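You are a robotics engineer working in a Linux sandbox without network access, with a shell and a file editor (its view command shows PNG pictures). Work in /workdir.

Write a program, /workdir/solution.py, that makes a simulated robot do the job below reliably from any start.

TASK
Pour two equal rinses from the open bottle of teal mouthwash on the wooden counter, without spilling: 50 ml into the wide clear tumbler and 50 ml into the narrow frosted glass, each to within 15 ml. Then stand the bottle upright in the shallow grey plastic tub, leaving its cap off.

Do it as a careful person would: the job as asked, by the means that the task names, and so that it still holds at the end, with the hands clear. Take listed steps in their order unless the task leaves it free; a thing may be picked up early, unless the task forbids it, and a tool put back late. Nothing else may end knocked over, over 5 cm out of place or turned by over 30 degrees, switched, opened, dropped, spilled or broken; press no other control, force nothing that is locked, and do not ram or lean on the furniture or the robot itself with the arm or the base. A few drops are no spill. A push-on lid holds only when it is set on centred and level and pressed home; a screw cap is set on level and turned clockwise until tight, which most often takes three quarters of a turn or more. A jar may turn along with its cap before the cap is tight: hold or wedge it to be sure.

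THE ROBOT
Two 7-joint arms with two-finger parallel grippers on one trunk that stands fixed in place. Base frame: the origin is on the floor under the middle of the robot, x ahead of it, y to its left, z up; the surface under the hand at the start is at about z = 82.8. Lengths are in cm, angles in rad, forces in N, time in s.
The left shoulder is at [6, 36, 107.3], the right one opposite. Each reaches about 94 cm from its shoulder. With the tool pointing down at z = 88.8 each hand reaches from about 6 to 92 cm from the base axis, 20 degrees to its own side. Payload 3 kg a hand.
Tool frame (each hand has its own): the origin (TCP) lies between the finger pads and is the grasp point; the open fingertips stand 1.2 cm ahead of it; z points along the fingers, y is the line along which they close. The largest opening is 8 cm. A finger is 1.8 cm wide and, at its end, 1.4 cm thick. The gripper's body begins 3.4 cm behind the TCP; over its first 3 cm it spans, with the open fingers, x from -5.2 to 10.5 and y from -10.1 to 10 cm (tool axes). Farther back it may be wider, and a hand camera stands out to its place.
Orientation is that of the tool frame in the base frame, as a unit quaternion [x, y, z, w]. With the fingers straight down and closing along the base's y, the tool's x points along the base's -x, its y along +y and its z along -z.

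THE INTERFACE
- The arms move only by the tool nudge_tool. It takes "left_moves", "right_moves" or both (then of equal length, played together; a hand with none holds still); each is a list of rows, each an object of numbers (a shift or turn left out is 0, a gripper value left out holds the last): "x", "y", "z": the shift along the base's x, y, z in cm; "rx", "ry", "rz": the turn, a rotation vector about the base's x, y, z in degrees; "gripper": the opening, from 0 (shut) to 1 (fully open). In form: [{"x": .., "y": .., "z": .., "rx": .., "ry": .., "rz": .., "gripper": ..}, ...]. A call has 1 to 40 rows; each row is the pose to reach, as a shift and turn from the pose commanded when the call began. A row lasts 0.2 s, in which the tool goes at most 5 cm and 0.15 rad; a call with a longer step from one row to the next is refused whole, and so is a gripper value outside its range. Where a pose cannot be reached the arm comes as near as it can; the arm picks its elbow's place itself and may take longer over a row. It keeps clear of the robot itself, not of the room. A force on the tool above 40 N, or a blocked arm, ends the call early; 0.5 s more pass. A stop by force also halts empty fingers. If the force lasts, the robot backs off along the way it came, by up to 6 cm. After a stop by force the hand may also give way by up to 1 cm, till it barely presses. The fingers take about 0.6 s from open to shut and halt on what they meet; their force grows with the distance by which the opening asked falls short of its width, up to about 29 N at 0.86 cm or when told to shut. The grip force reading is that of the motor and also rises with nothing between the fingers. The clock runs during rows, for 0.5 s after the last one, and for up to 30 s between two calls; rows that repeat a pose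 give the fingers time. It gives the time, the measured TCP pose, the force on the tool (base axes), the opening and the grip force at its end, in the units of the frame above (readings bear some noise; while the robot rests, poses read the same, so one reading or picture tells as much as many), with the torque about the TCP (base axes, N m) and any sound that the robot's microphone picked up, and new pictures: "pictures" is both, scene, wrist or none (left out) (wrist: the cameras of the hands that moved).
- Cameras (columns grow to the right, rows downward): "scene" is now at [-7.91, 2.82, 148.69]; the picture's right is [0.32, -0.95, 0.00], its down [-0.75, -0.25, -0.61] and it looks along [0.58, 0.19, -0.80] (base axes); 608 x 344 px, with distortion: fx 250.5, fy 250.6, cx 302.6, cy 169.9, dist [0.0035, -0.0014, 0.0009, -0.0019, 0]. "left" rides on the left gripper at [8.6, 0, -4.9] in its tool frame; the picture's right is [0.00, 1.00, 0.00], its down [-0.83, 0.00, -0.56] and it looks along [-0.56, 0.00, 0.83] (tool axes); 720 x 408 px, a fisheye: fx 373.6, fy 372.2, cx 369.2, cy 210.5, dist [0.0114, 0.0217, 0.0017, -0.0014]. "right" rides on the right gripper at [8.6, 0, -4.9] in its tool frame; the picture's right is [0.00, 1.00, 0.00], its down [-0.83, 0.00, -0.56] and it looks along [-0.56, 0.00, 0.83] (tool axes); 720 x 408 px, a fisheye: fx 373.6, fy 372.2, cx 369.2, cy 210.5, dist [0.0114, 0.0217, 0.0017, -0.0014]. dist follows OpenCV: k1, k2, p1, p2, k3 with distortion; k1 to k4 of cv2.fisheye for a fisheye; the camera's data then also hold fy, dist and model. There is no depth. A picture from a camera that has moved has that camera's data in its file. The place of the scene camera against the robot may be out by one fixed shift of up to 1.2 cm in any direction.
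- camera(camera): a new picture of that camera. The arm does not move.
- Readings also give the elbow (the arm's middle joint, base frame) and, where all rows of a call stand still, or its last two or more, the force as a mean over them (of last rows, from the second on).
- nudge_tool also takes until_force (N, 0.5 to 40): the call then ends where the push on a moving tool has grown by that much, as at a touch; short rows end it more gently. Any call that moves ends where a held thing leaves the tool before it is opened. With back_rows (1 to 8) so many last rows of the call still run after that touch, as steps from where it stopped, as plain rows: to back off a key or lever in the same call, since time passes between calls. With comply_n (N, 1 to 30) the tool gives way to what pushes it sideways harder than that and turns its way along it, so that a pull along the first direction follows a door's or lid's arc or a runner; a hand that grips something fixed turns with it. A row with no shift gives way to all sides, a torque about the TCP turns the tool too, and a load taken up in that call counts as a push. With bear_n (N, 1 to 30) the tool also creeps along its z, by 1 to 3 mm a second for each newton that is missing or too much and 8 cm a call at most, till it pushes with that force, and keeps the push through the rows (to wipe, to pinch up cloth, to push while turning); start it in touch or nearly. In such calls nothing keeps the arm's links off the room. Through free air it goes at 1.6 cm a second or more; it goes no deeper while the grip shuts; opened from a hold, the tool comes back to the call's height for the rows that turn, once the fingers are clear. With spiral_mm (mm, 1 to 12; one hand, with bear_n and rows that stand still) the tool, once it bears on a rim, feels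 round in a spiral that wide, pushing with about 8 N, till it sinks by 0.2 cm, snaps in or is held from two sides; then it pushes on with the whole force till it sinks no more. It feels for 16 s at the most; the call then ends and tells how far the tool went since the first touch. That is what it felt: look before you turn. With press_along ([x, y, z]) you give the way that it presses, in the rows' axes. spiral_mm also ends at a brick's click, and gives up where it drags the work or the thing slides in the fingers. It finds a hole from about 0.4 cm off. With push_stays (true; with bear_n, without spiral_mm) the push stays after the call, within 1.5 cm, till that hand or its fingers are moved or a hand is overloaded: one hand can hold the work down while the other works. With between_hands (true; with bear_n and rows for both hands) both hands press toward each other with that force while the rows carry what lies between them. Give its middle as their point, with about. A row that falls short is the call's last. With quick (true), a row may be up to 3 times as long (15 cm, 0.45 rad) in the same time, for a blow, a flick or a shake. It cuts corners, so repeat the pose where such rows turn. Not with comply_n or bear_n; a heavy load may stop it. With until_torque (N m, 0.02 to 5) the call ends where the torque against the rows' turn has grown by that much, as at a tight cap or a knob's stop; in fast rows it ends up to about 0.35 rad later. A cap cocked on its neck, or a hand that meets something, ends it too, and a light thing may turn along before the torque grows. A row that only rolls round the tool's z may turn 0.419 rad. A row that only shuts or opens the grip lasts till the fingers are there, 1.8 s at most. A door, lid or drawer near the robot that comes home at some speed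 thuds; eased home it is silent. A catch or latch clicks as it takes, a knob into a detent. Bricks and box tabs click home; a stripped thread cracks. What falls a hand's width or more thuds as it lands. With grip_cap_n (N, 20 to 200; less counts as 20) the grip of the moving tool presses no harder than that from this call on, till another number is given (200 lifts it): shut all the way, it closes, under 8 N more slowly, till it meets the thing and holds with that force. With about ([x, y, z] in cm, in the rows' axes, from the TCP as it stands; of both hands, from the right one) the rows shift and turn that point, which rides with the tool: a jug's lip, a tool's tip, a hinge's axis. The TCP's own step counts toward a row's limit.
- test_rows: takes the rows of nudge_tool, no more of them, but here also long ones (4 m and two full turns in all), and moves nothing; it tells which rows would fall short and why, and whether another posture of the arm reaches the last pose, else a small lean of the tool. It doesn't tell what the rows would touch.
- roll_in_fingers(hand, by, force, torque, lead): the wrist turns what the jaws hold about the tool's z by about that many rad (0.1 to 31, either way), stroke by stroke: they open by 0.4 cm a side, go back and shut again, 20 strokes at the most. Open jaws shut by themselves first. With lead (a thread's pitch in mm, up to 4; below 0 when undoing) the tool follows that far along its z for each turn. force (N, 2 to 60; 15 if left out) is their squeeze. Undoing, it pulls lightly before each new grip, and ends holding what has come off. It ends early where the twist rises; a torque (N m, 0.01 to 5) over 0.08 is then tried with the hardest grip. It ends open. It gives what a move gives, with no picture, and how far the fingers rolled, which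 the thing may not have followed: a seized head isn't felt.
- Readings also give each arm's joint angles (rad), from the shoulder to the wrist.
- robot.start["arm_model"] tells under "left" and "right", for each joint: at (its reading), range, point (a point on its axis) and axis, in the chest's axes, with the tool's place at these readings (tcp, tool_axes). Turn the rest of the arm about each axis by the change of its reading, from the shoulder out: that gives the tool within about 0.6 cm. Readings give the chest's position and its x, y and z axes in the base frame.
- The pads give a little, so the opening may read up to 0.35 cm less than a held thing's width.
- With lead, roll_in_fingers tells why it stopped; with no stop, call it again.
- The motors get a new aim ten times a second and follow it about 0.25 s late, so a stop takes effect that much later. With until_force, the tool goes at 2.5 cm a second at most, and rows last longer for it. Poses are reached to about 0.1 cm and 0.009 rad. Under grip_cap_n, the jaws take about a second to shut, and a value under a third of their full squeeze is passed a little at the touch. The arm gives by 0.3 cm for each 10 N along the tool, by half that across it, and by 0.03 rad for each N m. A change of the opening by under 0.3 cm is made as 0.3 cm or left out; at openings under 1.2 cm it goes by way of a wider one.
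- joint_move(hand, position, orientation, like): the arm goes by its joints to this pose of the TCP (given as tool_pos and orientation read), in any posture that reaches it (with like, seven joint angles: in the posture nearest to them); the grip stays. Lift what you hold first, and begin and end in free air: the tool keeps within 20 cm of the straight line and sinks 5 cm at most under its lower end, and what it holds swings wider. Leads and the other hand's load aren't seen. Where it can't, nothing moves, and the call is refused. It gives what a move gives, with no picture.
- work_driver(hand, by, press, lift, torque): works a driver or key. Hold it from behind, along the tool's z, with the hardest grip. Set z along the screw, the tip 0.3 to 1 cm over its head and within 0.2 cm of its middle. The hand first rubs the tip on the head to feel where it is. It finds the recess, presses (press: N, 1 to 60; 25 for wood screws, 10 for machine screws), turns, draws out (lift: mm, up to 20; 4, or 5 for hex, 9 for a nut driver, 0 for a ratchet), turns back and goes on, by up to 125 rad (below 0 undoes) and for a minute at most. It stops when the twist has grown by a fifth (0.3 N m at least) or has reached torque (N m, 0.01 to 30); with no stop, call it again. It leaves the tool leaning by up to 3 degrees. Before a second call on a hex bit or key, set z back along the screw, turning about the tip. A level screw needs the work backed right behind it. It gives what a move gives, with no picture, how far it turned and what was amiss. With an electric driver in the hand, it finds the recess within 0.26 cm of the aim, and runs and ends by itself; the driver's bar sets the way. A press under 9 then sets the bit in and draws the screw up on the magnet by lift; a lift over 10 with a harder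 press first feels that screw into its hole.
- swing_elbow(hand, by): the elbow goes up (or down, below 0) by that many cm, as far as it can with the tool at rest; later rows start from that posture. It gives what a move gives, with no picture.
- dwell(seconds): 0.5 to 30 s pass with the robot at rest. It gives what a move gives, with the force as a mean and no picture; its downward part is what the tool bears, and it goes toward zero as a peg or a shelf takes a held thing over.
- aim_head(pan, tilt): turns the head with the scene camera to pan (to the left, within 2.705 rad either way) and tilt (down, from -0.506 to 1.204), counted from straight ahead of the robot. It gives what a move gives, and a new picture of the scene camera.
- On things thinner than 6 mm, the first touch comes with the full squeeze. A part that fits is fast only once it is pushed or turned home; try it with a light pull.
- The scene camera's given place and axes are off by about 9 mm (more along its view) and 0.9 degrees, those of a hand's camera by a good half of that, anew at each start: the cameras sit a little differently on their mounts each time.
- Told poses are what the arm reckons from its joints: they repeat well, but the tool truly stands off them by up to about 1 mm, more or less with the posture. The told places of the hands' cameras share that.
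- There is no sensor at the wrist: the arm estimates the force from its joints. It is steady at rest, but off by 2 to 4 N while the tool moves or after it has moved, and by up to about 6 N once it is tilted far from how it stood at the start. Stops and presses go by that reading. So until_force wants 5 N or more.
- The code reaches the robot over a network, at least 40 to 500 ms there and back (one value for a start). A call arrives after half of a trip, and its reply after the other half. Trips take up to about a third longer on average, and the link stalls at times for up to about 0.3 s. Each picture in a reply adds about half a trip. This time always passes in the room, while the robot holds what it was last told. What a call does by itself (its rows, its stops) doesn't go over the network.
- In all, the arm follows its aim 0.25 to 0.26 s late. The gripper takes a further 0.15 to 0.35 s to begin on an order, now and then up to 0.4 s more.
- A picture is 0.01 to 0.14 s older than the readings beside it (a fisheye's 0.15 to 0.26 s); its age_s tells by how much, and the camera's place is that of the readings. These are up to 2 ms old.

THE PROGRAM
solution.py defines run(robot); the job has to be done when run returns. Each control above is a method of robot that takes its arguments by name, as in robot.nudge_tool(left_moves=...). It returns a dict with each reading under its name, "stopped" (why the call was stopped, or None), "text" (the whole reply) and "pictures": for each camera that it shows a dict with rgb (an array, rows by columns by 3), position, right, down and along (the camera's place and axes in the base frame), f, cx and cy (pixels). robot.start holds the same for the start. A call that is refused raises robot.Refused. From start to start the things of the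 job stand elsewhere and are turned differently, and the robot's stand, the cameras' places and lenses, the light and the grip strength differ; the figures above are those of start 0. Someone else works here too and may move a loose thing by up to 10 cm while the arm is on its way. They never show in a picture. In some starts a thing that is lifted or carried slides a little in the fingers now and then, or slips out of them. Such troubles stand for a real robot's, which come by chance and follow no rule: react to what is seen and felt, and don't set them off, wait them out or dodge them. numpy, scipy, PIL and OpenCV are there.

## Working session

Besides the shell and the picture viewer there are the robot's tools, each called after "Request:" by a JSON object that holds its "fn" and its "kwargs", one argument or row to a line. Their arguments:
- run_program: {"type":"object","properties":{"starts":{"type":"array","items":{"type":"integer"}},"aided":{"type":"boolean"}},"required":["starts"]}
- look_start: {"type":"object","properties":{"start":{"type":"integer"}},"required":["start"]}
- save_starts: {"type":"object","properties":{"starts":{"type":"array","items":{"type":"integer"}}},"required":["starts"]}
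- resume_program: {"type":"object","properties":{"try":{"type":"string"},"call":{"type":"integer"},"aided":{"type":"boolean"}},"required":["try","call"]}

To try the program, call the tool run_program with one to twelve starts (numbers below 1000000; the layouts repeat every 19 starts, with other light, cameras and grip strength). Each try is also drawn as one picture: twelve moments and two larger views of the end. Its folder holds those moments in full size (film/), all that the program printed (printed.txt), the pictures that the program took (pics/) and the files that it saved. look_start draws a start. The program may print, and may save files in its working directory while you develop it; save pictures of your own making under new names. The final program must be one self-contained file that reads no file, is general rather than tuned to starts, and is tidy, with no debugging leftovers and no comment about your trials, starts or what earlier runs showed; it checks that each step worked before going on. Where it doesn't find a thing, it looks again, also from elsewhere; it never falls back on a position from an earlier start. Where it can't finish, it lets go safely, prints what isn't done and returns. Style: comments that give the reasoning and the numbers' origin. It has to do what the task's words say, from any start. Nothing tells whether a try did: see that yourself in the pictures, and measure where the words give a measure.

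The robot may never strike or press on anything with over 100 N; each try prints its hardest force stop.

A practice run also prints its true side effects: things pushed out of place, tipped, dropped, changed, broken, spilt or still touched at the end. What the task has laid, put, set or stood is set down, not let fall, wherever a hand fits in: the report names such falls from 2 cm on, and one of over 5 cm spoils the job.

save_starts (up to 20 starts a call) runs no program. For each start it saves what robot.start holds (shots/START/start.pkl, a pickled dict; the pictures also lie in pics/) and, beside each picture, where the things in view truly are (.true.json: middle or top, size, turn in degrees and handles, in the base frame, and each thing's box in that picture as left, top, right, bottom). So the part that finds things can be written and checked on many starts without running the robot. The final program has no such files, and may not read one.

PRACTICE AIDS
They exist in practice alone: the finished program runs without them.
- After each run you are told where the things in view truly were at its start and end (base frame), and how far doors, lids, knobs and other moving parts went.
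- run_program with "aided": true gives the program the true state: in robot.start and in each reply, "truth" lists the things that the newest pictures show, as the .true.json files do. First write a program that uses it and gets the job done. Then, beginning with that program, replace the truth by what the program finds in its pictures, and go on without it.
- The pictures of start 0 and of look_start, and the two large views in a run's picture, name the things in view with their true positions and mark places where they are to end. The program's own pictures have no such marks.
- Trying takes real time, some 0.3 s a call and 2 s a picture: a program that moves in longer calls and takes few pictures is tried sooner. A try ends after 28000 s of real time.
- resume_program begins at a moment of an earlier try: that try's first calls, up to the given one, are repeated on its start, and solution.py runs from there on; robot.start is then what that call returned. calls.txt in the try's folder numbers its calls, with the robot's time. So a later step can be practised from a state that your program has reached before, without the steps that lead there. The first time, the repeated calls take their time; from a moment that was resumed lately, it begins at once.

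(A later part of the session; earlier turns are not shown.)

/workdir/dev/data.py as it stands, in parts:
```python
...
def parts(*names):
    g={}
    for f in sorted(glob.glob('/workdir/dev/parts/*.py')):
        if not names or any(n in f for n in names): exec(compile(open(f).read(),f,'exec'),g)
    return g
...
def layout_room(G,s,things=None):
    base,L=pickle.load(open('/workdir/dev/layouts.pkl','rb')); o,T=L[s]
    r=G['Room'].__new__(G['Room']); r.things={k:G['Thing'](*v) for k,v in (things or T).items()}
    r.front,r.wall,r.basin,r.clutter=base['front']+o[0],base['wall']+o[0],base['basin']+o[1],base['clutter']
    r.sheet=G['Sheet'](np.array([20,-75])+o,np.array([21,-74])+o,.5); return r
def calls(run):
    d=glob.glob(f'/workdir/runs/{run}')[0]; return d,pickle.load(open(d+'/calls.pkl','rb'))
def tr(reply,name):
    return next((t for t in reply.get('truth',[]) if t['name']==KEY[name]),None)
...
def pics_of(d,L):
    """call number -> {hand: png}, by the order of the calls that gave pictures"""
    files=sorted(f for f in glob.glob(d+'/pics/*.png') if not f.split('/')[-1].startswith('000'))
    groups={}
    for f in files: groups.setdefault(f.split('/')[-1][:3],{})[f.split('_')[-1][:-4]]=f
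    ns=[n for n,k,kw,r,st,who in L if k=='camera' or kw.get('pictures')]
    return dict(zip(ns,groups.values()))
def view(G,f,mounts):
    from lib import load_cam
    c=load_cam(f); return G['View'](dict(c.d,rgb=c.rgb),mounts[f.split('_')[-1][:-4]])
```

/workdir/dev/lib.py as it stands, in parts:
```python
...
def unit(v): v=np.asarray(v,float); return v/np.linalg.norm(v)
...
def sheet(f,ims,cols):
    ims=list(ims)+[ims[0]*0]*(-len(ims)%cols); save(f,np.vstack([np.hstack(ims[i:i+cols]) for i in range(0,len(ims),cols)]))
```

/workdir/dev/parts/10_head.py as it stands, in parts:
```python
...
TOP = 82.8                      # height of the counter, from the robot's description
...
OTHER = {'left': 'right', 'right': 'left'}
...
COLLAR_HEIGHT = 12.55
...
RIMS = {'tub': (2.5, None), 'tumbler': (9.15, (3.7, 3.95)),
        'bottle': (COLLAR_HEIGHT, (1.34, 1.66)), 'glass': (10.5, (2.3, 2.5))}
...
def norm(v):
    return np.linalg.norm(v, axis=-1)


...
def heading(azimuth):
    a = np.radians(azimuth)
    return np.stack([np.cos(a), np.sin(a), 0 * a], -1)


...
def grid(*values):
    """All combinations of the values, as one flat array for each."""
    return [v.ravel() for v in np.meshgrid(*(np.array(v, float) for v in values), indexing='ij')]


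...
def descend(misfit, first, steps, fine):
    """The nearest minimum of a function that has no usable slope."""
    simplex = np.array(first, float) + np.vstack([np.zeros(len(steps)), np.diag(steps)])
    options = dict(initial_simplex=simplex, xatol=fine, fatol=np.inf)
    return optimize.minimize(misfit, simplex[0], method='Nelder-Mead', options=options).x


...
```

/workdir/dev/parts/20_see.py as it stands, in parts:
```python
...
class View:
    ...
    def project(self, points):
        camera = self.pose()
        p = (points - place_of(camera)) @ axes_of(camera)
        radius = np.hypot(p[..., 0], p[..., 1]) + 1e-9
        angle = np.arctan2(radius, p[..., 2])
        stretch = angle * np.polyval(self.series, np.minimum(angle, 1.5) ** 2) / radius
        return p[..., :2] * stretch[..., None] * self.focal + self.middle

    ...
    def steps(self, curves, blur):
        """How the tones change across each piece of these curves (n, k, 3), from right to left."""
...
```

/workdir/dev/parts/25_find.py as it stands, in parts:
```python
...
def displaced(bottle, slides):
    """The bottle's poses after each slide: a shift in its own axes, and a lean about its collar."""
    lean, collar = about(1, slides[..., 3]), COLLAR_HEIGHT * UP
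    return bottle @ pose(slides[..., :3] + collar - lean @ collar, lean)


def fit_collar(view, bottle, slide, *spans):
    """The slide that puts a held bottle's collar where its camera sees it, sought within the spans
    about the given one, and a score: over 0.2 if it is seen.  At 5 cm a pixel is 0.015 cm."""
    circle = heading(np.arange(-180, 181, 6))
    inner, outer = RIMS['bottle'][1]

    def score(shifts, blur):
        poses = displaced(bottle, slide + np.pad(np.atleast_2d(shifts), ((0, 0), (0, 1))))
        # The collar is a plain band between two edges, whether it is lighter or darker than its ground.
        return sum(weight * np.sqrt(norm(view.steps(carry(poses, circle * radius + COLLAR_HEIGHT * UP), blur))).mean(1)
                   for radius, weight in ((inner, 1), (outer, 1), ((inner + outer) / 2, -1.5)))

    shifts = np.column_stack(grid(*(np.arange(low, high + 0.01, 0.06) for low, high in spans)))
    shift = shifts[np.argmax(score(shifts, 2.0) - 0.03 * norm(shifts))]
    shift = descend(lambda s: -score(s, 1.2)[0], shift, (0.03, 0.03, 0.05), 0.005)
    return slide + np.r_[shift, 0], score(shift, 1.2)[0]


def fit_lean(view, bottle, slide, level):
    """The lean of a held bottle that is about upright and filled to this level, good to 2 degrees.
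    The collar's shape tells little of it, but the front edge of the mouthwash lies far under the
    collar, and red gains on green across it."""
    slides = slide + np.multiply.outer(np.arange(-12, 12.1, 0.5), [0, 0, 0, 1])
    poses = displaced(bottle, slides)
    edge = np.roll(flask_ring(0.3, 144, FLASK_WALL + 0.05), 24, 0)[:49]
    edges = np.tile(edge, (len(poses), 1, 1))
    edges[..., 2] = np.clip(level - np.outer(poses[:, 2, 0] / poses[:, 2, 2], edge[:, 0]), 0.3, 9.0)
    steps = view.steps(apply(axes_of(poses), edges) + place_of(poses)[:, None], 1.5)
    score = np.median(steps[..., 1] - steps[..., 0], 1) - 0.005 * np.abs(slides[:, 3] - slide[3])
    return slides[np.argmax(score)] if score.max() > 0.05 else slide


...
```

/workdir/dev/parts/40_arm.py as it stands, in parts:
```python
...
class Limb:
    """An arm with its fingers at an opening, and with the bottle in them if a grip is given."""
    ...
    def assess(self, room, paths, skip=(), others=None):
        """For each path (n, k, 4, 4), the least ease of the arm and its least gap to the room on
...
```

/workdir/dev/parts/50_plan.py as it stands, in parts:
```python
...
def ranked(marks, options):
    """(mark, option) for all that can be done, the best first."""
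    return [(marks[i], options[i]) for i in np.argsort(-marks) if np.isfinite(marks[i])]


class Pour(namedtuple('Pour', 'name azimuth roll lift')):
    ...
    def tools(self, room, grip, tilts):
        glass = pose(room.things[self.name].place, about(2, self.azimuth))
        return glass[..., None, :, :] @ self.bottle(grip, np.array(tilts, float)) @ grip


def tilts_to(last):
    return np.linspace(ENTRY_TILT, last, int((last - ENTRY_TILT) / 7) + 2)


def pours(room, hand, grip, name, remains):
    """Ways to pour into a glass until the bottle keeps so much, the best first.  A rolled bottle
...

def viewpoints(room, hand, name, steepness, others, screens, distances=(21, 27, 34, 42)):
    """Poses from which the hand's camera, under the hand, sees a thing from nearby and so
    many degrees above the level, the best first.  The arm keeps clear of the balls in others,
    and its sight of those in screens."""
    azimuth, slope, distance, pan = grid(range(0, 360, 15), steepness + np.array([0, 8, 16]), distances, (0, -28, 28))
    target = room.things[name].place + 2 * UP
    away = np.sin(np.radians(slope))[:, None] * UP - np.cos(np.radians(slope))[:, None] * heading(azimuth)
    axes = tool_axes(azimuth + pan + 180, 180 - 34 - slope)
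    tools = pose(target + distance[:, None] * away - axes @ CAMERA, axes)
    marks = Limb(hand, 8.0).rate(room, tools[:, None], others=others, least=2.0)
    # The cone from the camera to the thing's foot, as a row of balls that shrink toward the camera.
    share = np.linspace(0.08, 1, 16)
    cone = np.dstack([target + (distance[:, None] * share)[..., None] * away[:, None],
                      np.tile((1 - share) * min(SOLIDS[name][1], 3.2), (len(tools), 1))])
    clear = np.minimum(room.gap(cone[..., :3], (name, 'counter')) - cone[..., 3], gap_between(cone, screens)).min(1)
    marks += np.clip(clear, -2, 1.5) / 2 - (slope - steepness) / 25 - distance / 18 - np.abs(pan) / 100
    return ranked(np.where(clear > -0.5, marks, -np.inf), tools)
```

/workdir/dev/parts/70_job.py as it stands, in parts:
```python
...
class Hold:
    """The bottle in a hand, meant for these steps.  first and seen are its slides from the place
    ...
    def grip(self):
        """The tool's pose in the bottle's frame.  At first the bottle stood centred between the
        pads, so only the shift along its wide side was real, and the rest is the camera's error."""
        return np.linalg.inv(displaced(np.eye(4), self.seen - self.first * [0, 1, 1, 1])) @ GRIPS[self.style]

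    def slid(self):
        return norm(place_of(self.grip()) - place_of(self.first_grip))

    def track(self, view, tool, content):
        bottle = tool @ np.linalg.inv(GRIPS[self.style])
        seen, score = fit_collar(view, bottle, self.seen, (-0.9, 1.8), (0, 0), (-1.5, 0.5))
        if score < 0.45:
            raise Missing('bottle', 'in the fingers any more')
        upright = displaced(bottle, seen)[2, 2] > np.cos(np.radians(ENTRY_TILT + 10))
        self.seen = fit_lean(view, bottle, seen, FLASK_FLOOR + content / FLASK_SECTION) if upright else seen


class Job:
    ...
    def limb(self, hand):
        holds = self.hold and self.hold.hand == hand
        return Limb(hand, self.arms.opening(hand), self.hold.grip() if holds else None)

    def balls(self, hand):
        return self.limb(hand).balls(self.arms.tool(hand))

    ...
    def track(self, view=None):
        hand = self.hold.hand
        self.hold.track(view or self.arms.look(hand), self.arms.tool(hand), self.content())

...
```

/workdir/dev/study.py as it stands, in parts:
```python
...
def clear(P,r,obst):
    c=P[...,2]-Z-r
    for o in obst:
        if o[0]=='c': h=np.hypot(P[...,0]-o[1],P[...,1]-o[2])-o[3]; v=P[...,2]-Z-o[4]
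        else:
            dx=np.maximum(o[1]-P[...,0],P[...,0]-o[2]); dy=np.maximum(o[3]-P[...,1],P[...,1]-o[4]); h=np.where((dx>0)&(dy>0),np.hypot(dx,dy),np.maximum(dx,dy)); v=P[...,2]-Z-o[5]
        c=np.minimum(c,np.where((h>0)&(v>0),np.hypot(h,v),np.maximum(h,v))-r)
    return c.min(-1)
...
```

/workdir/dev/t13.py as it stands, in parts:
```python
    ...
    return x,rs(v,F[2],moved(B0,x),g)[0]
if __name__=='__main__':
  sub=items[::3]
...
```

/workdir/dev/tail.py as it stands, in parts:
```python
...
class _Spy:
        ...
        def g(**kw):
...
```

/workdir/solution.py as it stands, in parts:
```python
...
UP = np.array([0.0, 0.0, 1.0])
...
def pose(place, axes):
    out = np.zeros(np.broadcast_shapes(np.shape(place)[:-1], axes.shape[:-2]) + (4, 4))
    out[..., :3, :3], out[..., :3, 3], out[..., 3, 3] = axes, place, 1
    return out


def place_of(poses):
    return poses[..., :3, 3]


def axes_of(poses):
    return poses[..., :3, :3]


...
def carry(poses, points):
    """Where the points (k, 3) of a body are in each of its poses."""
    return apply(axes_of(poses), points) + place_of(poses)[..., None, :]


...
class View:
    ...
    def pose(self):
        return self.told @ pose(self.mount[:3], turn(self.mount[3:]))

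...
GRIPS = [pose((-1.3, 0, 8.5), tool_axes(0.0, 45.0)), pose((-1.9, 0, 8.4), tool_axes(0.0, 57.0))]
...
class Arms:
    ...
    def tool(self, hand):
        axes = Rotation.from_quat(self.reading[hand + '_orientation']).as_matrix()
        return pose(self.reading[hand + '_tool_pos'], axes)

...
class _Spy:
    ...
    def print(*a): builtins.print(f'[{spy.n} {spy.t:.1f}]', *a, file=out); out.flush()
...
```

```bash
cd /workdir; for r in runs/010_start3 runs/010_start8 runs/009_start3 runs/009_start8; do ls -l --time-style=full-iso $r/solution.py $r/log.txt $r/film.png $r/pics/000_left.png $(ls $r/pics/*.png | tail -1) | awk '{print $7,$9}'; done; cat > dev/t19.py <<'E'
from data import *
G=parts(); globals().update(G)
d,L=calls(sys.argv[1]); lo,hi=map(int,sys.argv[2:4])
for i,(n,k,kw,r,st,who) in enumerate(L[:-1]):
    if not lo<=n<=hi or k=='test_rows': continue
    nx=L[i+1][4]; hold=nx['hold']; b=tr(r,'bottle')
    if not hold or not b: continue
    h=hold['hand']; tool=nx['tools'][h]
    if k=='nudge_tool': tool=pose(r[h+'_tool_pos'],Rotation.from_quat(r[h+'_orientation']).as_matrix())
    else: tool=st['tools'][h]
    B=tool@np.linalg.inv(hold['grip']); B0=tool@np.linalg.inv(GRIPS[hold['style']])
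    print(n,k[:5],who[1:3],r.get('time_s'),'true mid',((b['centre']-place_of(tool))@axes_of(tool)).round(2),'est',((carry(B,7.3*UP[None])[0]-place_of(tool))@axes_of(tool)).round(2),'tilt true',b['tilt'],'est %.1f nominal %.1f'%tuple(np.degrees(np.arccos([B[2,2],B0[2,2]]))),r.get(h+'_gripper_width'),r.get(h+'_grasp_force'))
E
cd dev; python t19.py 010_start8 30 60; python t19.py 010_start8 191 204
```

```text
00:00:00.000000000 runs/010_start3/film.png
01:59:54.982920421 runs/010_start3/log.txt
00:00:00.000000000 runs/010_start3/pics/000_left.png
00:00:00.000000000 runs/010_start3/pics/129_right.png
01:40:00.998394608 runs/010_start3/solution.py
00:00:00.000000000 runs/010_start8/film.png
02:39:17.843020083 runs/010_start8/log.txt
00:00:00.000000000 runs/010_start8/pics/000_left.png
00:00:00.000000000 runs/010_start8/pics/311_right.png
01:39:59.832674874 runs/010_start8/solution.py
00:00:00.000000000 runs/009_start3/film.png
01:23:43.666828839 runs/009_start3/log.txt
00:00:00.000000000 runs/009_start3/pics/000_left.png
00:00:00.000000000 runs/009_start3/pics/135_left.png
01:02:14.319453574 runs/009_start3/solution.py
00:00:00.000000000 runs/009_start8/film.png
01:16:36.087908978 runs/009_start8/log.txt
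00:00:00.000000000 runs/009_start8/pics/000_left.png
00:00:00.000000000 runs/009_start8/pics/092_left.png
01:02:12.160654360 runs/009_start8/solution.py
30 nudge ['follow', 'travel'] 64.4 true mid [ 1.22 -0.01  2.71] est [ 1.08 -0.03  1.89] tilt true 31 est 29.9 nominal 29.4 4.03 18.9
32 nudge ['follow', 'travel'] 70.2 true mid [ 1.12 -0.    2.73] est [ 1.08 -0.03  1.89] tilt true 31 est 29.9 nominal 29.4 4.03 19.4
33 camer ['observe', 'pour'] None true mid [ 1.12 -0.    2.73] est [ 1.08 -0.03  1.89] tilt true 31 est 29.9 nominal 29.4 None None
34 camer ['track', 'fill'] None true mid [ 1.12 -0.    2.73] est [ 1.61 -0.04  1.8 ] tilt true 31 est 37.4 nominal 29.4 None None
35 nudge ['follow', 'tip'] 73.5 true mid [ 1.38 -0.01  2.83] est [ 1.61 -0.04  1.8 ] tilt true 63 est 73.0 nominal 65.0 4.03 19.6
36 nudge ['move_in_view', 'tip'] 74.5 true mid [ 1.41 -0.02  2.83] est [ 1.51 -0.04  1.82] tilt true 65 est 75.2 nominal 67.2 4.03 19.3
37 nudge ['move_in_view', 'tip'] 75.7 true mid [ 1.3  -0.01  2.86] est [ 1.53 -0.04  1.8 ] tilt true 67 est 76.9 nominal 68.9 4.03 19.2
38 nudge ['move_in_view', 'tip'] 76.8 true mid [1.38 0.04 2.87] est [ 1.57 -0.03  1.73] tilt true 69 est 79.0 nominal 71.0 4.03 18.4
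39 nudge ['move_in_view', 'tip'] 78.0 true mid [1.43 0.03 2.83] est [ 0.37 -0.03  2.62] tilt true 71 est 81.3 nominal 73.3 4.03 18.8
40 nudge ['move_in_view', 'tip'] 79.3 true mid [ 1.36 -0.06  2.85] est [ 0.54 -0.02  2.59] tilt true 73 est 82.9 nominal 74.9 4.03 19.3
41 nudge ['move_in_view', 'tip'] 80.5 true mid [ 1.39 -0.04  2.93] est [0.75 0.04 2.32] tilt true 75 est 84.9 nominal 76.9 4.03 18.6
42 nudge ['move_in_view', 'tip'] 81.7 true mid [ 1.37 -0.03  2.91] est [0.74 0.07 2.31] tilt true 77 est 87.5 nominal 79.5 4.03 18.9
43 nudge ['move_in_view', 'tip'] 82.9 true mid [ 1.38 -0.06  2.86] est [0.71 0.05 2.3 ] tilt true 79 est 89.1 nominal 81.1 4.03 19.0
44 nudge ['move_in_view', 'tip'] 84.1 true mid [ 1.4  -0.05  2.82] est [0.75 0.05 2.3 ] tilt true 81 est 91.0 nominal 83.0 4.03 18.5
45 nudge ['move_in_view', 'tip'] 85.2 true mid [ 1.34 -0.    2.82] est [0.73 0.08 2.32] tilt true 82 est 92.6 nominal 84.6 4.03 19.7
46 nudge ['move_in_view', 'tip'] 86.4 true mid [ 1.33 -0.01  2.87] est [0.73 0.08 2.32] tilt true 81 est 91.9 nominal 83.9 4.03 18.5
47 nudge ['follow', 'move'] 89.2 true mid [1.4  0.01 2.79] est [0.73 0.08 2.32] tilt true 20 est 30.1 nominal 22.1 4.03 18.7
48 camer ['fill', 'pour'] None true mid [1.4  0.01 2.79] est [0.73 0.08 2.32] tilt true 20 est 30.1 nominal 22.1 None None
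49 camer ['track', 'fill'] None true mid [1.38 0.01 2.88] est [1.29 0.12 2.74] tilt true 20 est 22.6 nominal 22.1 None None
50 nudge ['follow', 'tip'] 92.8 true mid [ 1.36 -0.02  2.81] est [1.29 0.12 2.74] tilt true 74 est 76.6 nominal 76.1 4.03 18.8
51 nudge ['move_in_view', 'tip'] 93.8 true mid [ 1.43 -0.02  2.82] est [1.26 0.05 2.77] tilt true 76 est 79.2 nominal 78.7 4.03 19.0
52 nudge ['move_in_view', 'tip'] 95.0 true mid [1.42 0.05 2.86] est [1.33 0.09 2.66] tilt true 78 est 80.8 nominal 80.3 4.03 18.4
53 nudge ['move_in_view', 'tip'] 96.2 true mid [1.4  0.   2.87] est [1.27 0.05 2.69] tilt true 80 est 82.7 nominal 82.2 4.03 18.8
54 nudge ['move_in_view', 'tip'] 97.4 true mid [1.34 0.02 2.87] est [1.28 0.1  2.65] tilt true 82 est 85.0 nominal 84.5 4.03 18.8
55 nudge ['move_in_view', 'tip'] 98.6 true mid [ 1.36 -0.    2.83] est [1.28 0.1  2.65] tilt true 84 est 86.8 nominal 86.3 4.03 19.1
56 nudge ['follow', 'move'] 101.5 true mid [ 1.42 -0.02  2.88] est [1.28 0.1  2.65] tilt true 27 est 29.9 nominal 29.4 4.03 18.8
57 camer ['fill', 'pour'] None true mid [ 1.43 -0.02  2.78] est [1.28 0.1  2.65] tilt true 27 est 29.9 nominal 29.4 None None
58 camer ['track', 'advance'] None true mid [ 1.43 -0.02  2.78] est [1.51 0.02 2.83] tilt true 27 est 27.4 nominal 29.4 None None
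60 nudge ['follow', 'travel'] 107.3 true mid [1.4  0.02 2.8 ] est [1.51 0.02 2.83] tilt true 27 est 27.5 nominal 29.5 4.03 18.6
191 camer ['grasp', 'take'] None true mid [0.91 0.   1.84] est [1.   0.   1.96] tilt true 0 est 0.2 nominal 0.2 None None
192 nudge ['follow', 'grasp'] 304.9 true mid [0.86 0.   1.85] est [1.   0.   1.96] tilt true 0 est 0.2 nominal 0.2 4.1 20.0
193 camer ['track', 'advance'] None true mid [0.91 0.   1.77] est [ 0.93 -0.02  2.06] tilt true 0 est 0.7 nominal 0.2 None None
195 nudge ['follow', 'travel'] 311.8 true mid [1.39 0.02 3.55] est [ 0.93 -0.02  2.06] tilt true 33 est 28.3 nominal 28.8 3.99 18.6
196 nudge ['follow', 'travel'] 313.4 true mid [ 1.35 -0.03  3.47] est [ 0.93 -0.02  2.06] tilt true 34 est 29.6 nominal 30.1 3.99 18.2
198 nudge ['follow', 'travel'] 318.5 true mid [ 1.4  -0.05  3.52] est [ 0.93 -0.02  2.06] tilt true 34 est 29.7 nominal 30.2 3.99 18.4
199 camer ['observe', 'pour'] None true mid [ 1.4  -0.05  3.52] est [ 0.93 -0.02  2.06] tilt true 34 est 29.7 nominal 30.2 None None
201 nudge ['follow', 'travel'] 322.5 true mid [ 1.39 -0.03  3.46] est [ 0.93 -0.02  2.06] tilt true 34 est 29.7 nominal 30.2 3.99 18.2
203 nudge ['follow', 'travel'] 326.3 true mid [  5.46  -1.82 112.96] est [ 0.93 -0.02  2.06] tilt true 85 est 32.4 nominal 32.9 0.0 14.0
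```

```bash
cd /workdir/dev
cat > t20.py <<'E'
from data import *
from lib import *
G=parts(); globals().update(G)
d,L=calls(sys.argv[1]); P=pics_of(d,L); ims=[]
for n in map(int,sys.argv[2:]):
    st=L[n-1][4]; hold=L[n][4]['hold']; h=hold['hand']; v=view(G,P[n][h],st['mounts']); r=L[n-1][3]
    tool=pose(r[h+'_tool_pos'],Rotation.from_quat(r[h+'_orientation']).as_matrix()) if h+'_tool_pos' in r else st['tools'][h]
    B=displaced(tool@np.linalg.inv(GRIPS[hold['style']]),hold['seen']); im=v.rgb.astype(np.uint8).copy(); print(n,hold['seen'].round(2))
    for rr in (1.34,1.66):
        for p in v.project(carry(B,heading(np.arange(0,360,8))*rr+COLLAR_HEIGHT*UP)): cv2.circle(im,tuple(int(round(c)) for c in p),1,(255,0,255),-1)
    ims.append(im[50:,180:560])
sheet('/tmp/m.png',ims,4)
E
python t20.py 010_start8 28 34 36 39 42 45 49 58
```

```text
28 [0.09 0.09 0.31 0.5 ]
34 [1.17 0.1  0.62 8.  ]
36 [1.09 0.1  0.56 8.  ]
39 [ 0.57  0.09 -0.74  8.  ]
42 [ 0.71 -0.01 -0.28  8.  ]
45 [ 0.7  -0.02 -0.3   8.  ]
49 [ 0.72 -0.06 -0.29  0.5 ]
58 [ 0.73  0.04 -0.24 -2.  ]
```

View /tmp/m.png

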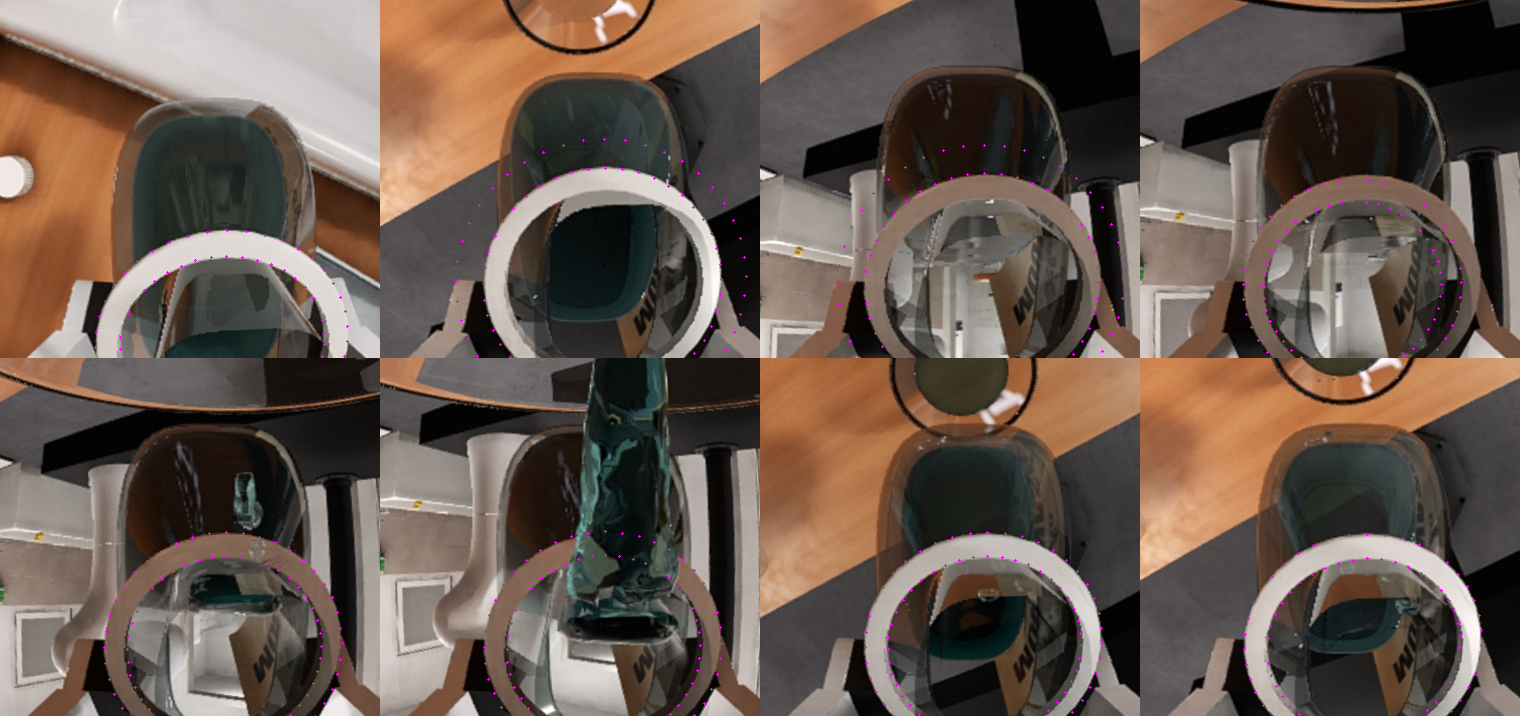

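```bash
cd /workdir/dev; python - <<'E'
s=open('parts/25_find.py').read()
a=s.index('def fit_collar'); b=s.index('def fit_lean')
s=s[:a]+'''def fit_collar(view, bottle, slide, *spans):
    """The slide that puts a held bottle's collar where its camera sees it, sought within the spans
    about the given one, and a score: over 0.3 if it is seen.  At 5 cm a pixel is 0.015 cm."""
    circle = heading(np.arange(-180, 181, 9))
    radii = np.linspace(*RIMS['bottle'][1], 3)

    def score(shifts, blur):
        poses = displaced(bottle, slide + np.pad(np.atleast_2d(shifts), ((0, 0), (0, 1))))
        inner, middle, outer = (norm(view.steps(carry(poses, circle * r + COLLAR_HEIGHT * UP), blur)) for r in radii)
        # The collar is a plain band between two edges, whether it is lighter or darker than its ground.
        return ((inner * outer) ** 0.25 - 0.75 * middle ** 0.5).mean(1)

    shifts = np.column_stack(grid(*(np.arange(low, high + 0.01, 0.06) for low, high in spans)))
    shift = shifts[np.argmax(score(shifts, 2.0) - 0.03 * norm(shifts))]
    shift = descend(lambda s: -score(s, 1.2)[0], shift, (0.03, 0.03, 0.05), 0.005)
    return slide + np.r_[shift, 0], score(shift, 1.2)[0]


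'''+s[b:]
open('parts/25_find.py','w').write(s)
s=open('parts/70_job.py').read()
s=s.replace("(-0.9, 1.8), (0, 0), (-1.5, 0.5))","(-0.6, 1.8), (-0.12, 0.12), (-1.38, 0.3))").replace("score < 0.45","score < 0.2")
open('parts/70_job.py','w').write(s)
E
cat > t21.py <<'E'
# replay the in-hand tracker against the truth
from data import *
import time
G=parts(); globals().update(G)
V='-v' in sys.argv
for run in [a for a in sys.argv[1:] if a!='-v']:
  for d in sorted(glob.glob('/workdir/runs/'+run)):
    d,L=calls(d.split('/')[-1]); P=pics_of(d,L); H=None; E=[]
    for i,(n,k,kw,r,st,who) in enumerate(L[:-1]):
        hold=L[i+1][4]['hold']
        if not hold or n not in P or hold['hand'] not in P[n]: continue
        h=hold['hand']; v=view(G,P[n][h],st['mounts']); t=time.time()
        tool=pose(r[h+'_tool_pos'],Rotation.from_quat(r[h+'_orientation']).as_matrix()) if h+'_tool_pos' in r else st['tools'][h]
        B0=tool@np.linalg.inv(GRIPS[hold['style']]); content=st['filled']-sum(st['poured'].values())
        if 'grasp' in who[:2]: seen,sc=fit_collar(v,B0,np.zeros(4),(-.9,.9),(-.3,.3),(-.4,.7)); H=Hold(h,hold['style'],[],seen)
        else:
            sc=fit_collar(v,B0,H.seen,(-0.6,1.8),(-.12,.12),(-1.38,.3))[1]; t=time.time()
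            try: H.track(v,tool,max(content,90))
            except Setback as e: print(n,e)
        b=tr(r,'bottle')
        if not b: continue
        B=tool@np.linalg.inv(H.grip()); e=(carry(B,7.3*UP[None])[0]-b['centre'])@axes_of(tool); de=np.degrees(np.arccos(B[2,2]))-b['tilt']
        E.append((norm(e),de,sc))
        if V or norm(e)>.4 or abs(de)>3.5: print(n,'err',e.round(2),'tilt',b['tilt'],'%.1f'%de,H.seen.round(2),'slid %.2f score %.2f %.2fs'%(H.slid(),sc,time.time()-t))
    E=np.array(E); print(d,len(E),'pos rms %.2f max %.2f lean rms %.1f max %.1f score min %.2f'%(np.sqrt((E[:,0]**2).mean()),E[:,0].max(),np.sqrt((E[:,1]**2).mean()),np.abs(E[:,1]).max(),E[:,2].min()))
E
python t21.py '010_*'
```

```text
/workdir/runs/010_start3 26 pos rms 0.28 max 0.38 lean rms 1.3 max 2.8 score min 0.28
45 err [-0.13  0.08 -0.12] tilt 82 3.6 [ 0.68 -0.01 -0.3   1.  ] slid 0.72 score 0.38 0.11s
46 err [-0.05  0.06 -0.25] tilt 81 3.9 [ 0.69  0.01 -0.18  1.  ] slid 0.66 score 0.46 0.12s
/workdir/runs/010_start8 42 pos rms 0.20 max 0.30 lean rms 2.0 max 3.9 score min 0.38
```

```bash
cd /workdir/dev; cat > t17.py <<'E'
# crops of the observer's pictures: t17.py RUN name:n ...
from data import *
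from lib import *
G=parts(); globals().update(G)
ims=[]
for a in sys.argv[1:]:
    if ':' not in a: d,L=calls(a); P=pics_of(d,L); continue
    name,ns=a.split(':')
    for n in map(int,ns.split(',')):
        st=L[n-1][4]; hold=st['hold']; h=OTHER[hold['hand']] if hold else list(P[n])[0]
        v=view(G,P[n][h],st['mounts']); p=st['things'][name][0]; cam=place_of(v.pose()); away=unit((p-cam)*[1,1,0]); side=np.cross(away,UP); dirn=unit(p+4*UP-cam); up=np.cross(side,dirn)
        U,W=np.meshgrid(np.arange(-6,6,1/30),np.arange(9,-6,-1/30))
        im=cv2.remap(v.rgb.astype(np.uint8),*np.moveaxis(v.project(p+3*UP+U[...,None]*side+W[...,None]*up).astype(np.float32),-1,0),cv2.INTER_CUBIC)
        cv2.putText(im,f'{n} d{norm(cam-p):.0f} el{np.degrees(np.arcsin(unit(cam-p)[2])):.0f} {L[n][4]["poured"].get(name,0) if n<len(L) else 0:.0f}',(2,14),0,.5,(255,255,0)); ims.append(im)
sheet('/tmp/m.png',ims,5)
E
python t17.py 010_start3 tumbler:34,40,41,42,44,50,51,53,97,100 glass:61,65,66,67,69
```

```text
(no output)
```

View /tmp/m.png

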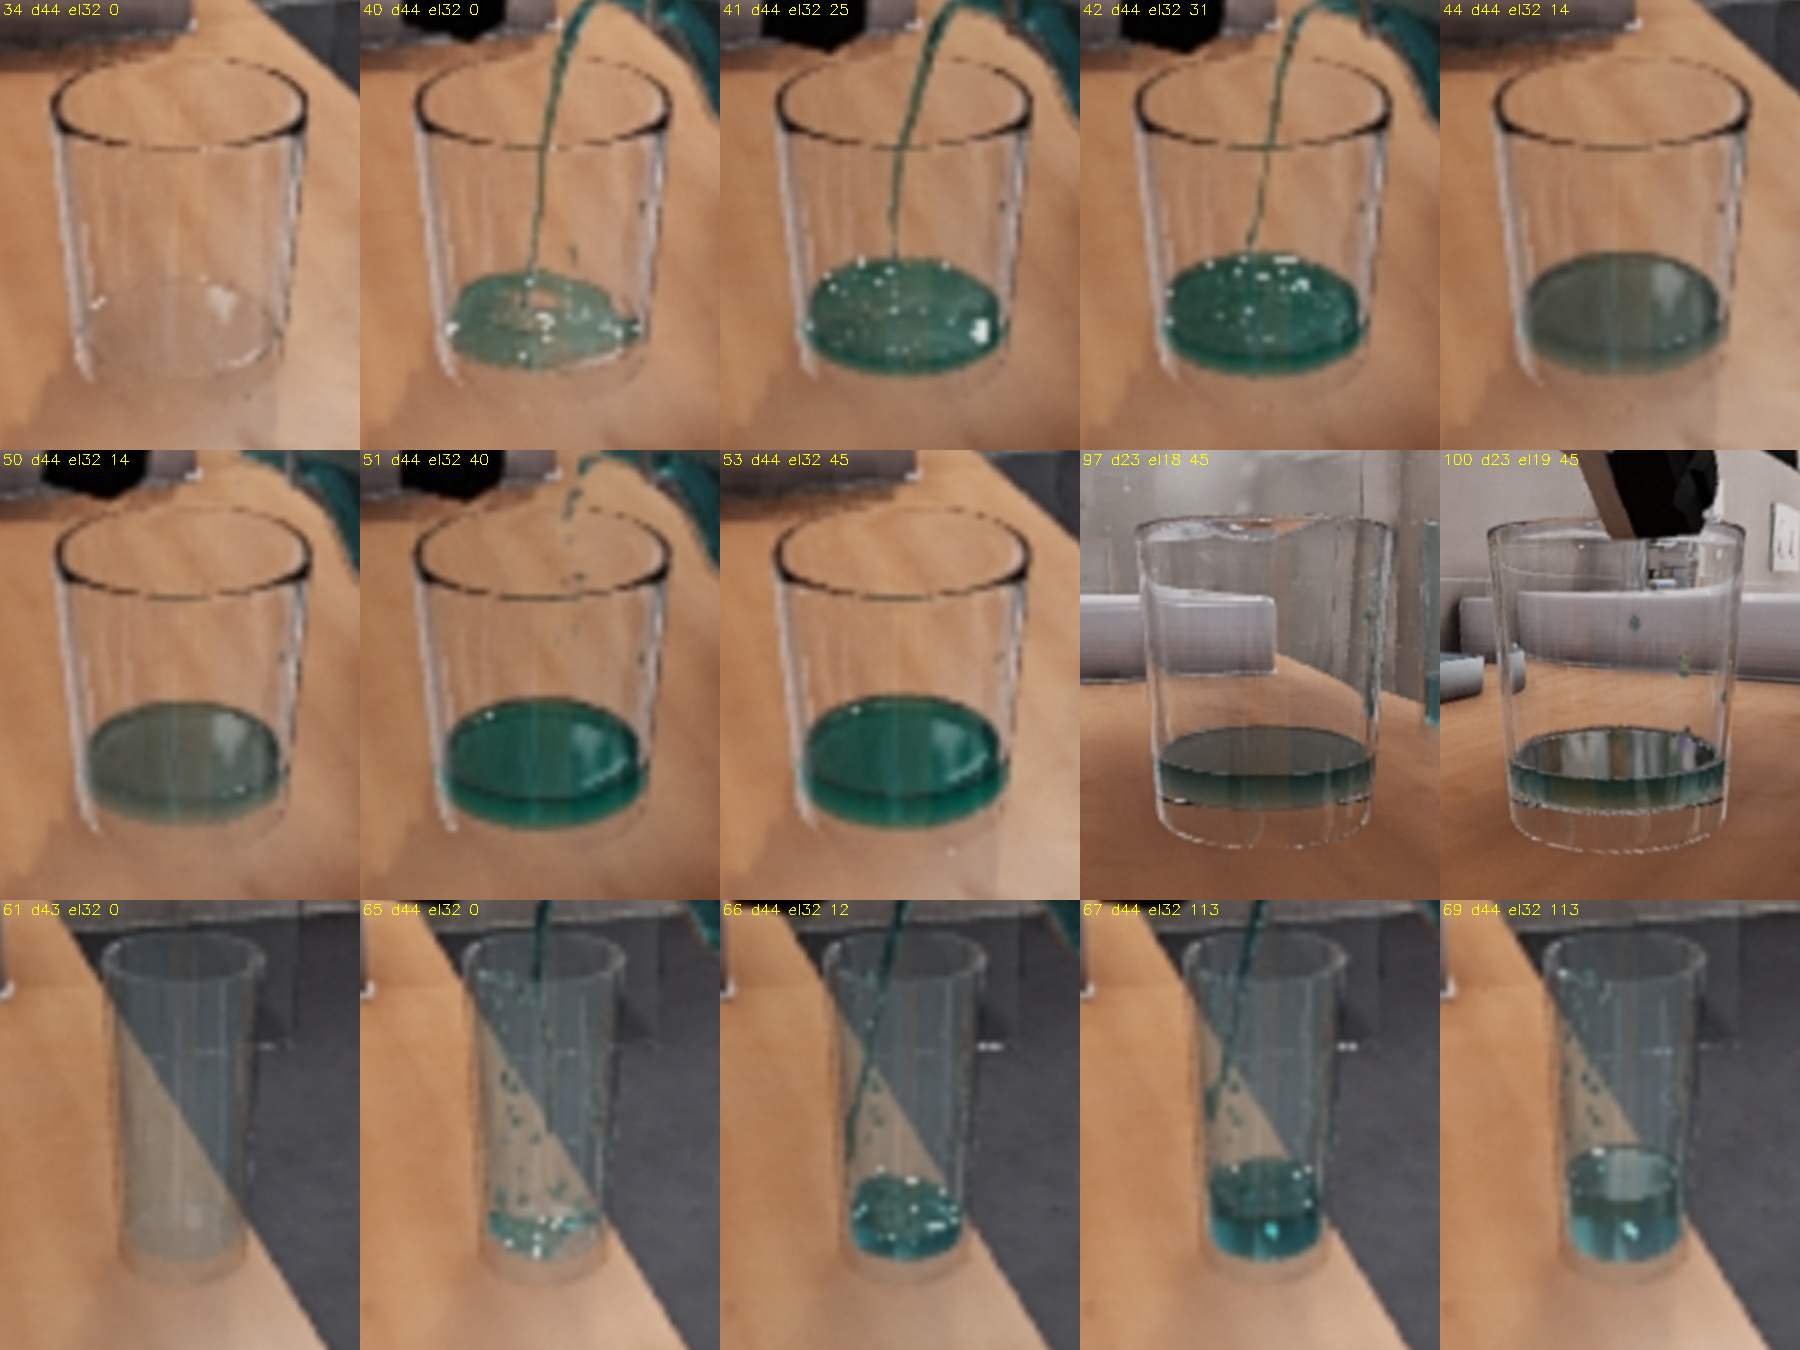

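```bash
cd /workdir/dev; python t17.py 010_start3 glass:105,108 010_start8 glass:87,132,261,264 tumbler:46,48,55,57,252,255 ; cp /tmp/m.png /tmp/m1.png; cat > t22.py <<'E'
from data import *
import inspect
G=parts(); globals().update(G)
src=open('parts/50_plan.py').read(); src=src[src.index('def viewpoints'):].replace("    return ranked(np.where","    global DBG; DBG=(azimuth,slope,distance,pan,clear,marks,Limb(hand,8.).assess(room,tools[:,None],others=others),Limb(hand,8.).assess(room,tools[:,None]))\n    return ranked(np.where")
exec(src,G)
d,L=calls('010_start3'); st=L[33][4]; room=layout_room(G,3,st['things']); grip=st['hold']['grip']; limb=Limb('right',4.1,grip)
for name,rem in(('tumbler',145),('glass',95)):
    m,way=pours(room,'right',grip,name,rem)[0]; tools=way.tools(room,grip,tilts_to(90)); print(way)
    G['viewpoints'](room,'left',name,30,limb.balls(tools),limb.balls(tools[-4:])); az,sl,di,pan,clear,marks,(e,g),(e0,g0)=G['DBG']
    for D in(21,27,34,42):
        i=np.where(di==D)[0]; print(D,'easy',(e[i]>0).sum(),'room',(g0[i]>2).sum(),'others',(g[i]>2).sum(),'sight',((g[i]>2)&(clear[i]>-.5)).sum())
        for j in i[np.argsort(-marks[i])[:2]]: print('   ',az[j],sl[j],pan[j],'ease %.2f gap %.1f clear %.1f mark %.2f'%(e[j],g[j],clear[j],marks[j]))
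E
python t22.py
```

```text
Pour(name='tumbler', azimuth=np.float64(320.0), roll=0, lift=0)
21 easy 158 room 137 others 0 sight 0
    0.0 30.0 0.0 ease 0.53 gap -7.3 clear 2.6 mark -inf
    0.0 30.0 -28.0 ease 0.13 gap -7.2 clear 2.6 mark -inf
27 easy 133 room 131 others 0 sight 0
    0.0 30.0 0.0 ease 0.64 gap -8.1 clear 2.3 mark -inf
    0.0 30.0 -28.0 ease 0.23 gap -7.9 clear 2.3 mark -inf
34 easy 117 room 117 others 1 sight 1
    240.0 30.0 -28.0 ease 1.00 gap 2.1 clear 3.9 mark -0.22
    0.0 30.0 0.0 ease 0.84 gap -7.3 clear 2.1 mark -inf
42 easy 102 room 102 others 23 sight 17
    255.0 30.0 0.0 ease 1.00 gap 6.9 clear 3.6 mark 0.42
    270.0 30.0 0.0 ease 1.00 gap 6.1 clear 2.9 mark 0.42
Pour(name='glass', azimuth=np.float64(330.0), roll=0, lift=0)
21 easy 175 room 151 others 0 sight 0
    0.0 30.0 0.0 ease 0.79 gap -6.8 clear 1.7 mark -inf
    0.0 30.0 -28.0 ease 0.32 gap -6.7 clear 1.7 mark -inf
27 easy 153 room 150 others 0 sight 0
    0.0 30.0 0.0 ease 0.95 gap -6.3 clear 1.4 mark -inf
    0.0 30.0 -28.0 ease 0.47 gap -6.6 clear 1.4 mark -inf
34 easy 127 room 127 others 6 sight 3
    240.0 30.0 0.0 ease 1.00 gap 2.7 clear 1.3 mark 0.26
    240.0 30.0 -28.0 ease 1.00 gap 3.1 clear 1.3 mark 0.09
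42 easy 101 room 101 others 35 sight 32
    255.0 30.0 0.0 ease 1.00 gap 8.1 clear 4.2 mark 0.42
    270.0 30.0 0.0 ease 1.00 gap 6.8 clear 3.7 mark 0.42
```

View /tmp/m1.png

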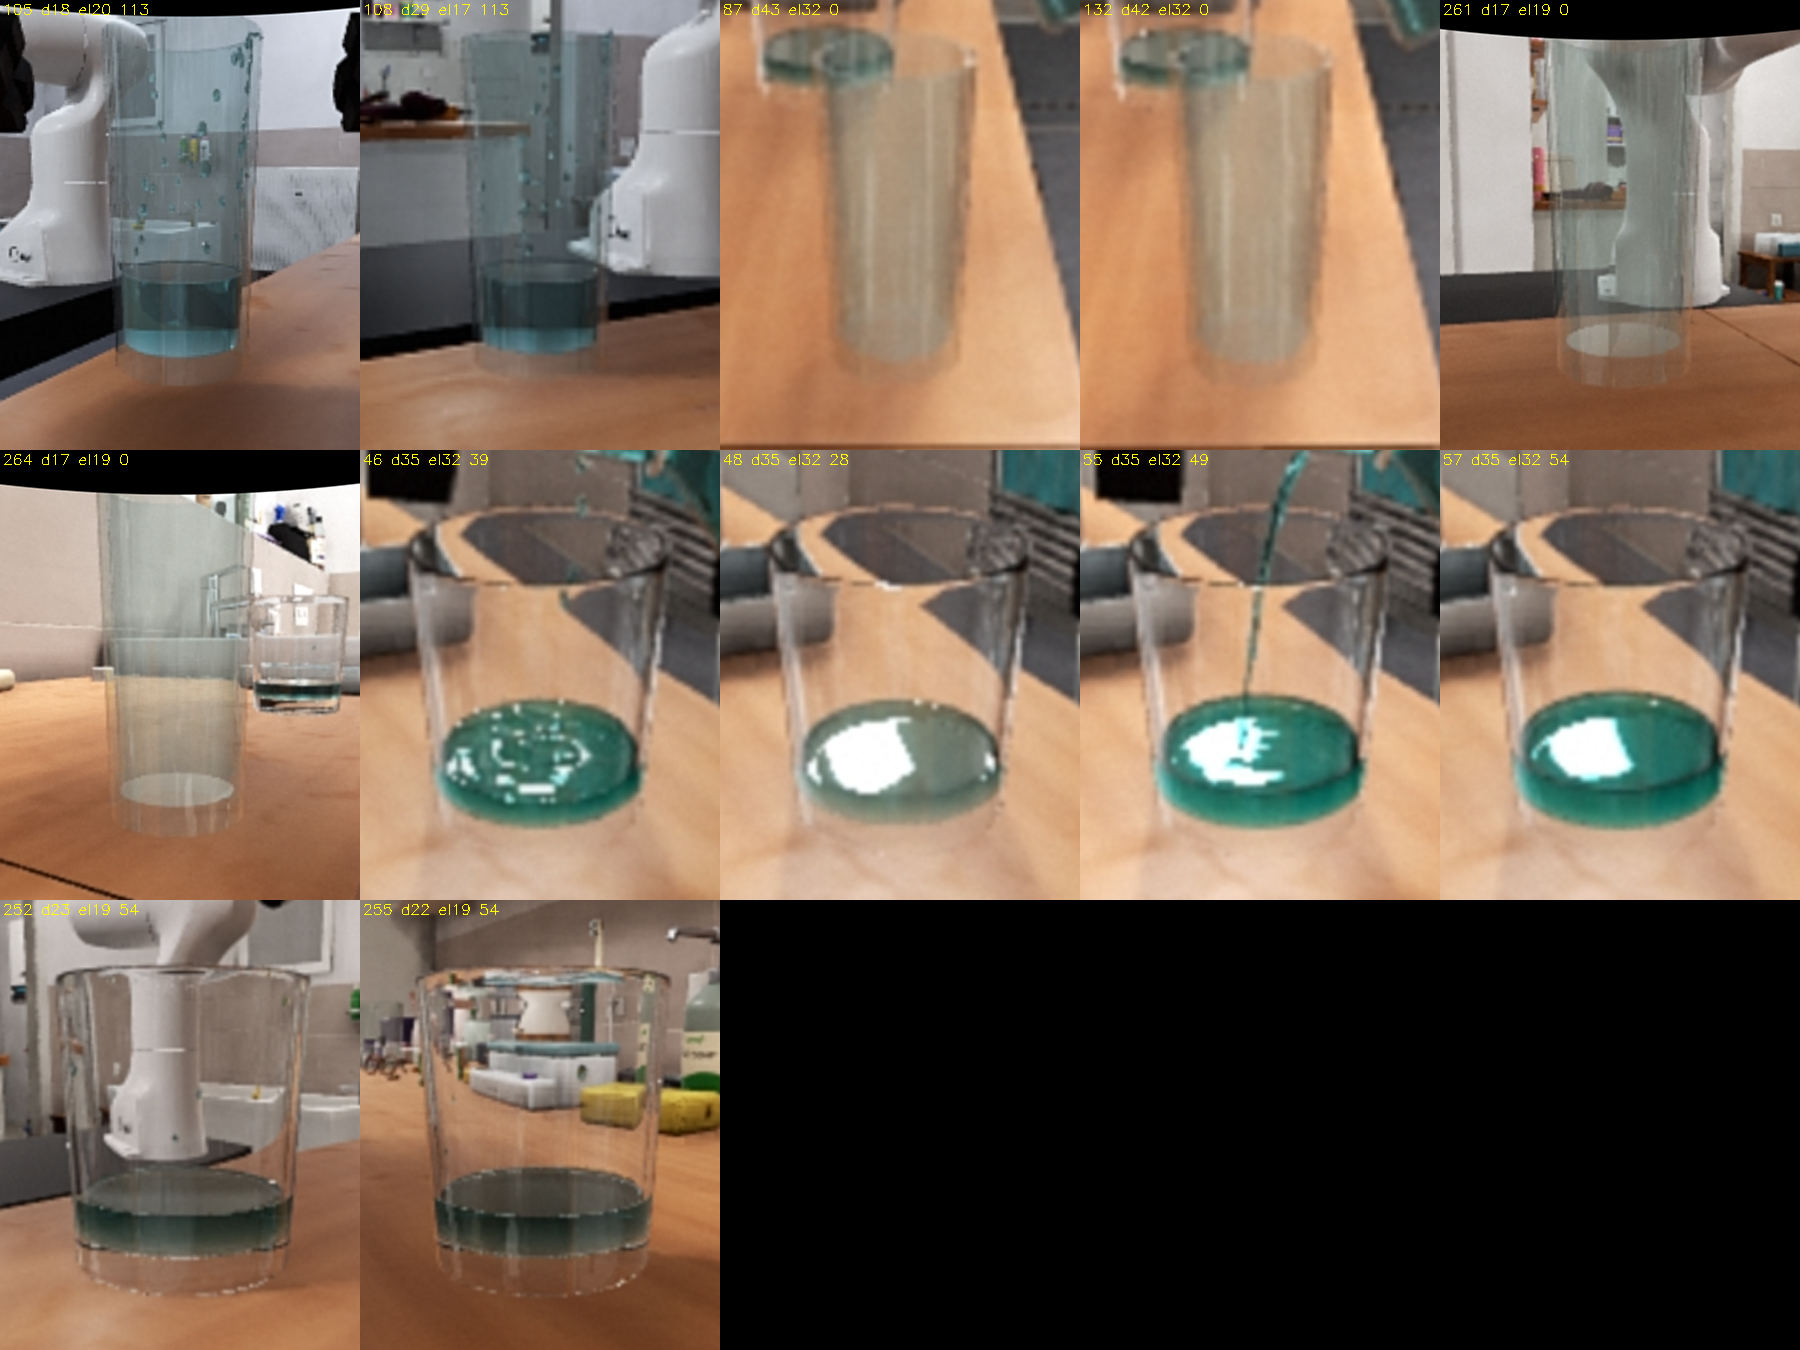

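```bash
cd /workdir/dev; cat > t23.py <<'E'
# close-ups on the upright plane through the axis, with rings: t23.py RUN name n z:r z:r ...
from data import *
from lib import *
G=parts(); globals().update(G)
def close(run,name,n,rings,ppc=75,top=5.5):
    d,L=calls(run); P=pics_of(d,L); st=L[n-1][4]; h=list(P[n])[0]; v=view(G,P[n][h],st['mounts'])
    t=tr(L[n-1][3],name); p=np.r_[t['centre'][:2],TOP] if t else st['things'][name][0]
    cam=place_of(v.pose()); away=unit((p-cam)*[1,1,0]); side=np.cross(away,UP)
    U,W=np.meshgrid(np.arange(-4.5,4.5,1/ppc),np.arange(top,-1.8,-1/ppc))
    im=cv2.remap(v.rgb.astype(np.uint8),*np.moveaxis(v.project(p+U[...,None]*side+W[...,None]*UP).astype(np.float32),-1,0),cv2.INTER_CUBIC)
    im=(255*(im/255.)**.7).astype(np.uint8)
    for (z,r),c in zip(rings,[(255,0,0),(255,255,0),(255,0,255),(0,255,255)]):
        Q=p+heading(np.arange(0,360,6))*r+z*UP; k=((p-cam)@away)/((Q-cam)@away); X=cam+(Q-cam)*k[:,None]-p
        for a,b in zip(X@side,X[:,2]): cv2.circle(im,(int((a+4.5)*ppc),int((top-b)*ppc)),1,c,-1)
    cv2.putText(im,f'{run} {n}',(2,14),0,.5,(255,255,0)); return im
if __name__=='__main__':
    T=lambda l:[(0,3.45),(1.3,3.2),(l,3.27)]; Gl=lambda l:[(0,2.15),(1.0,1.85),(l,1.95)]
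    sheet('/tmp/m.png',[close('010_start3','tumbler',97,T(2.5)),close('010_start8','tumbler',252,T(2.7)),close('010_start8','tumbler',255,T(2.7)),close('010_start3','glass',105,Gl(3.4)),close('010_start8','glass',261,Gl(3.4)),close('010_start8','glass',264,Gl(3.4))],3)
E
python t23.py
```

```text
(no output)
```

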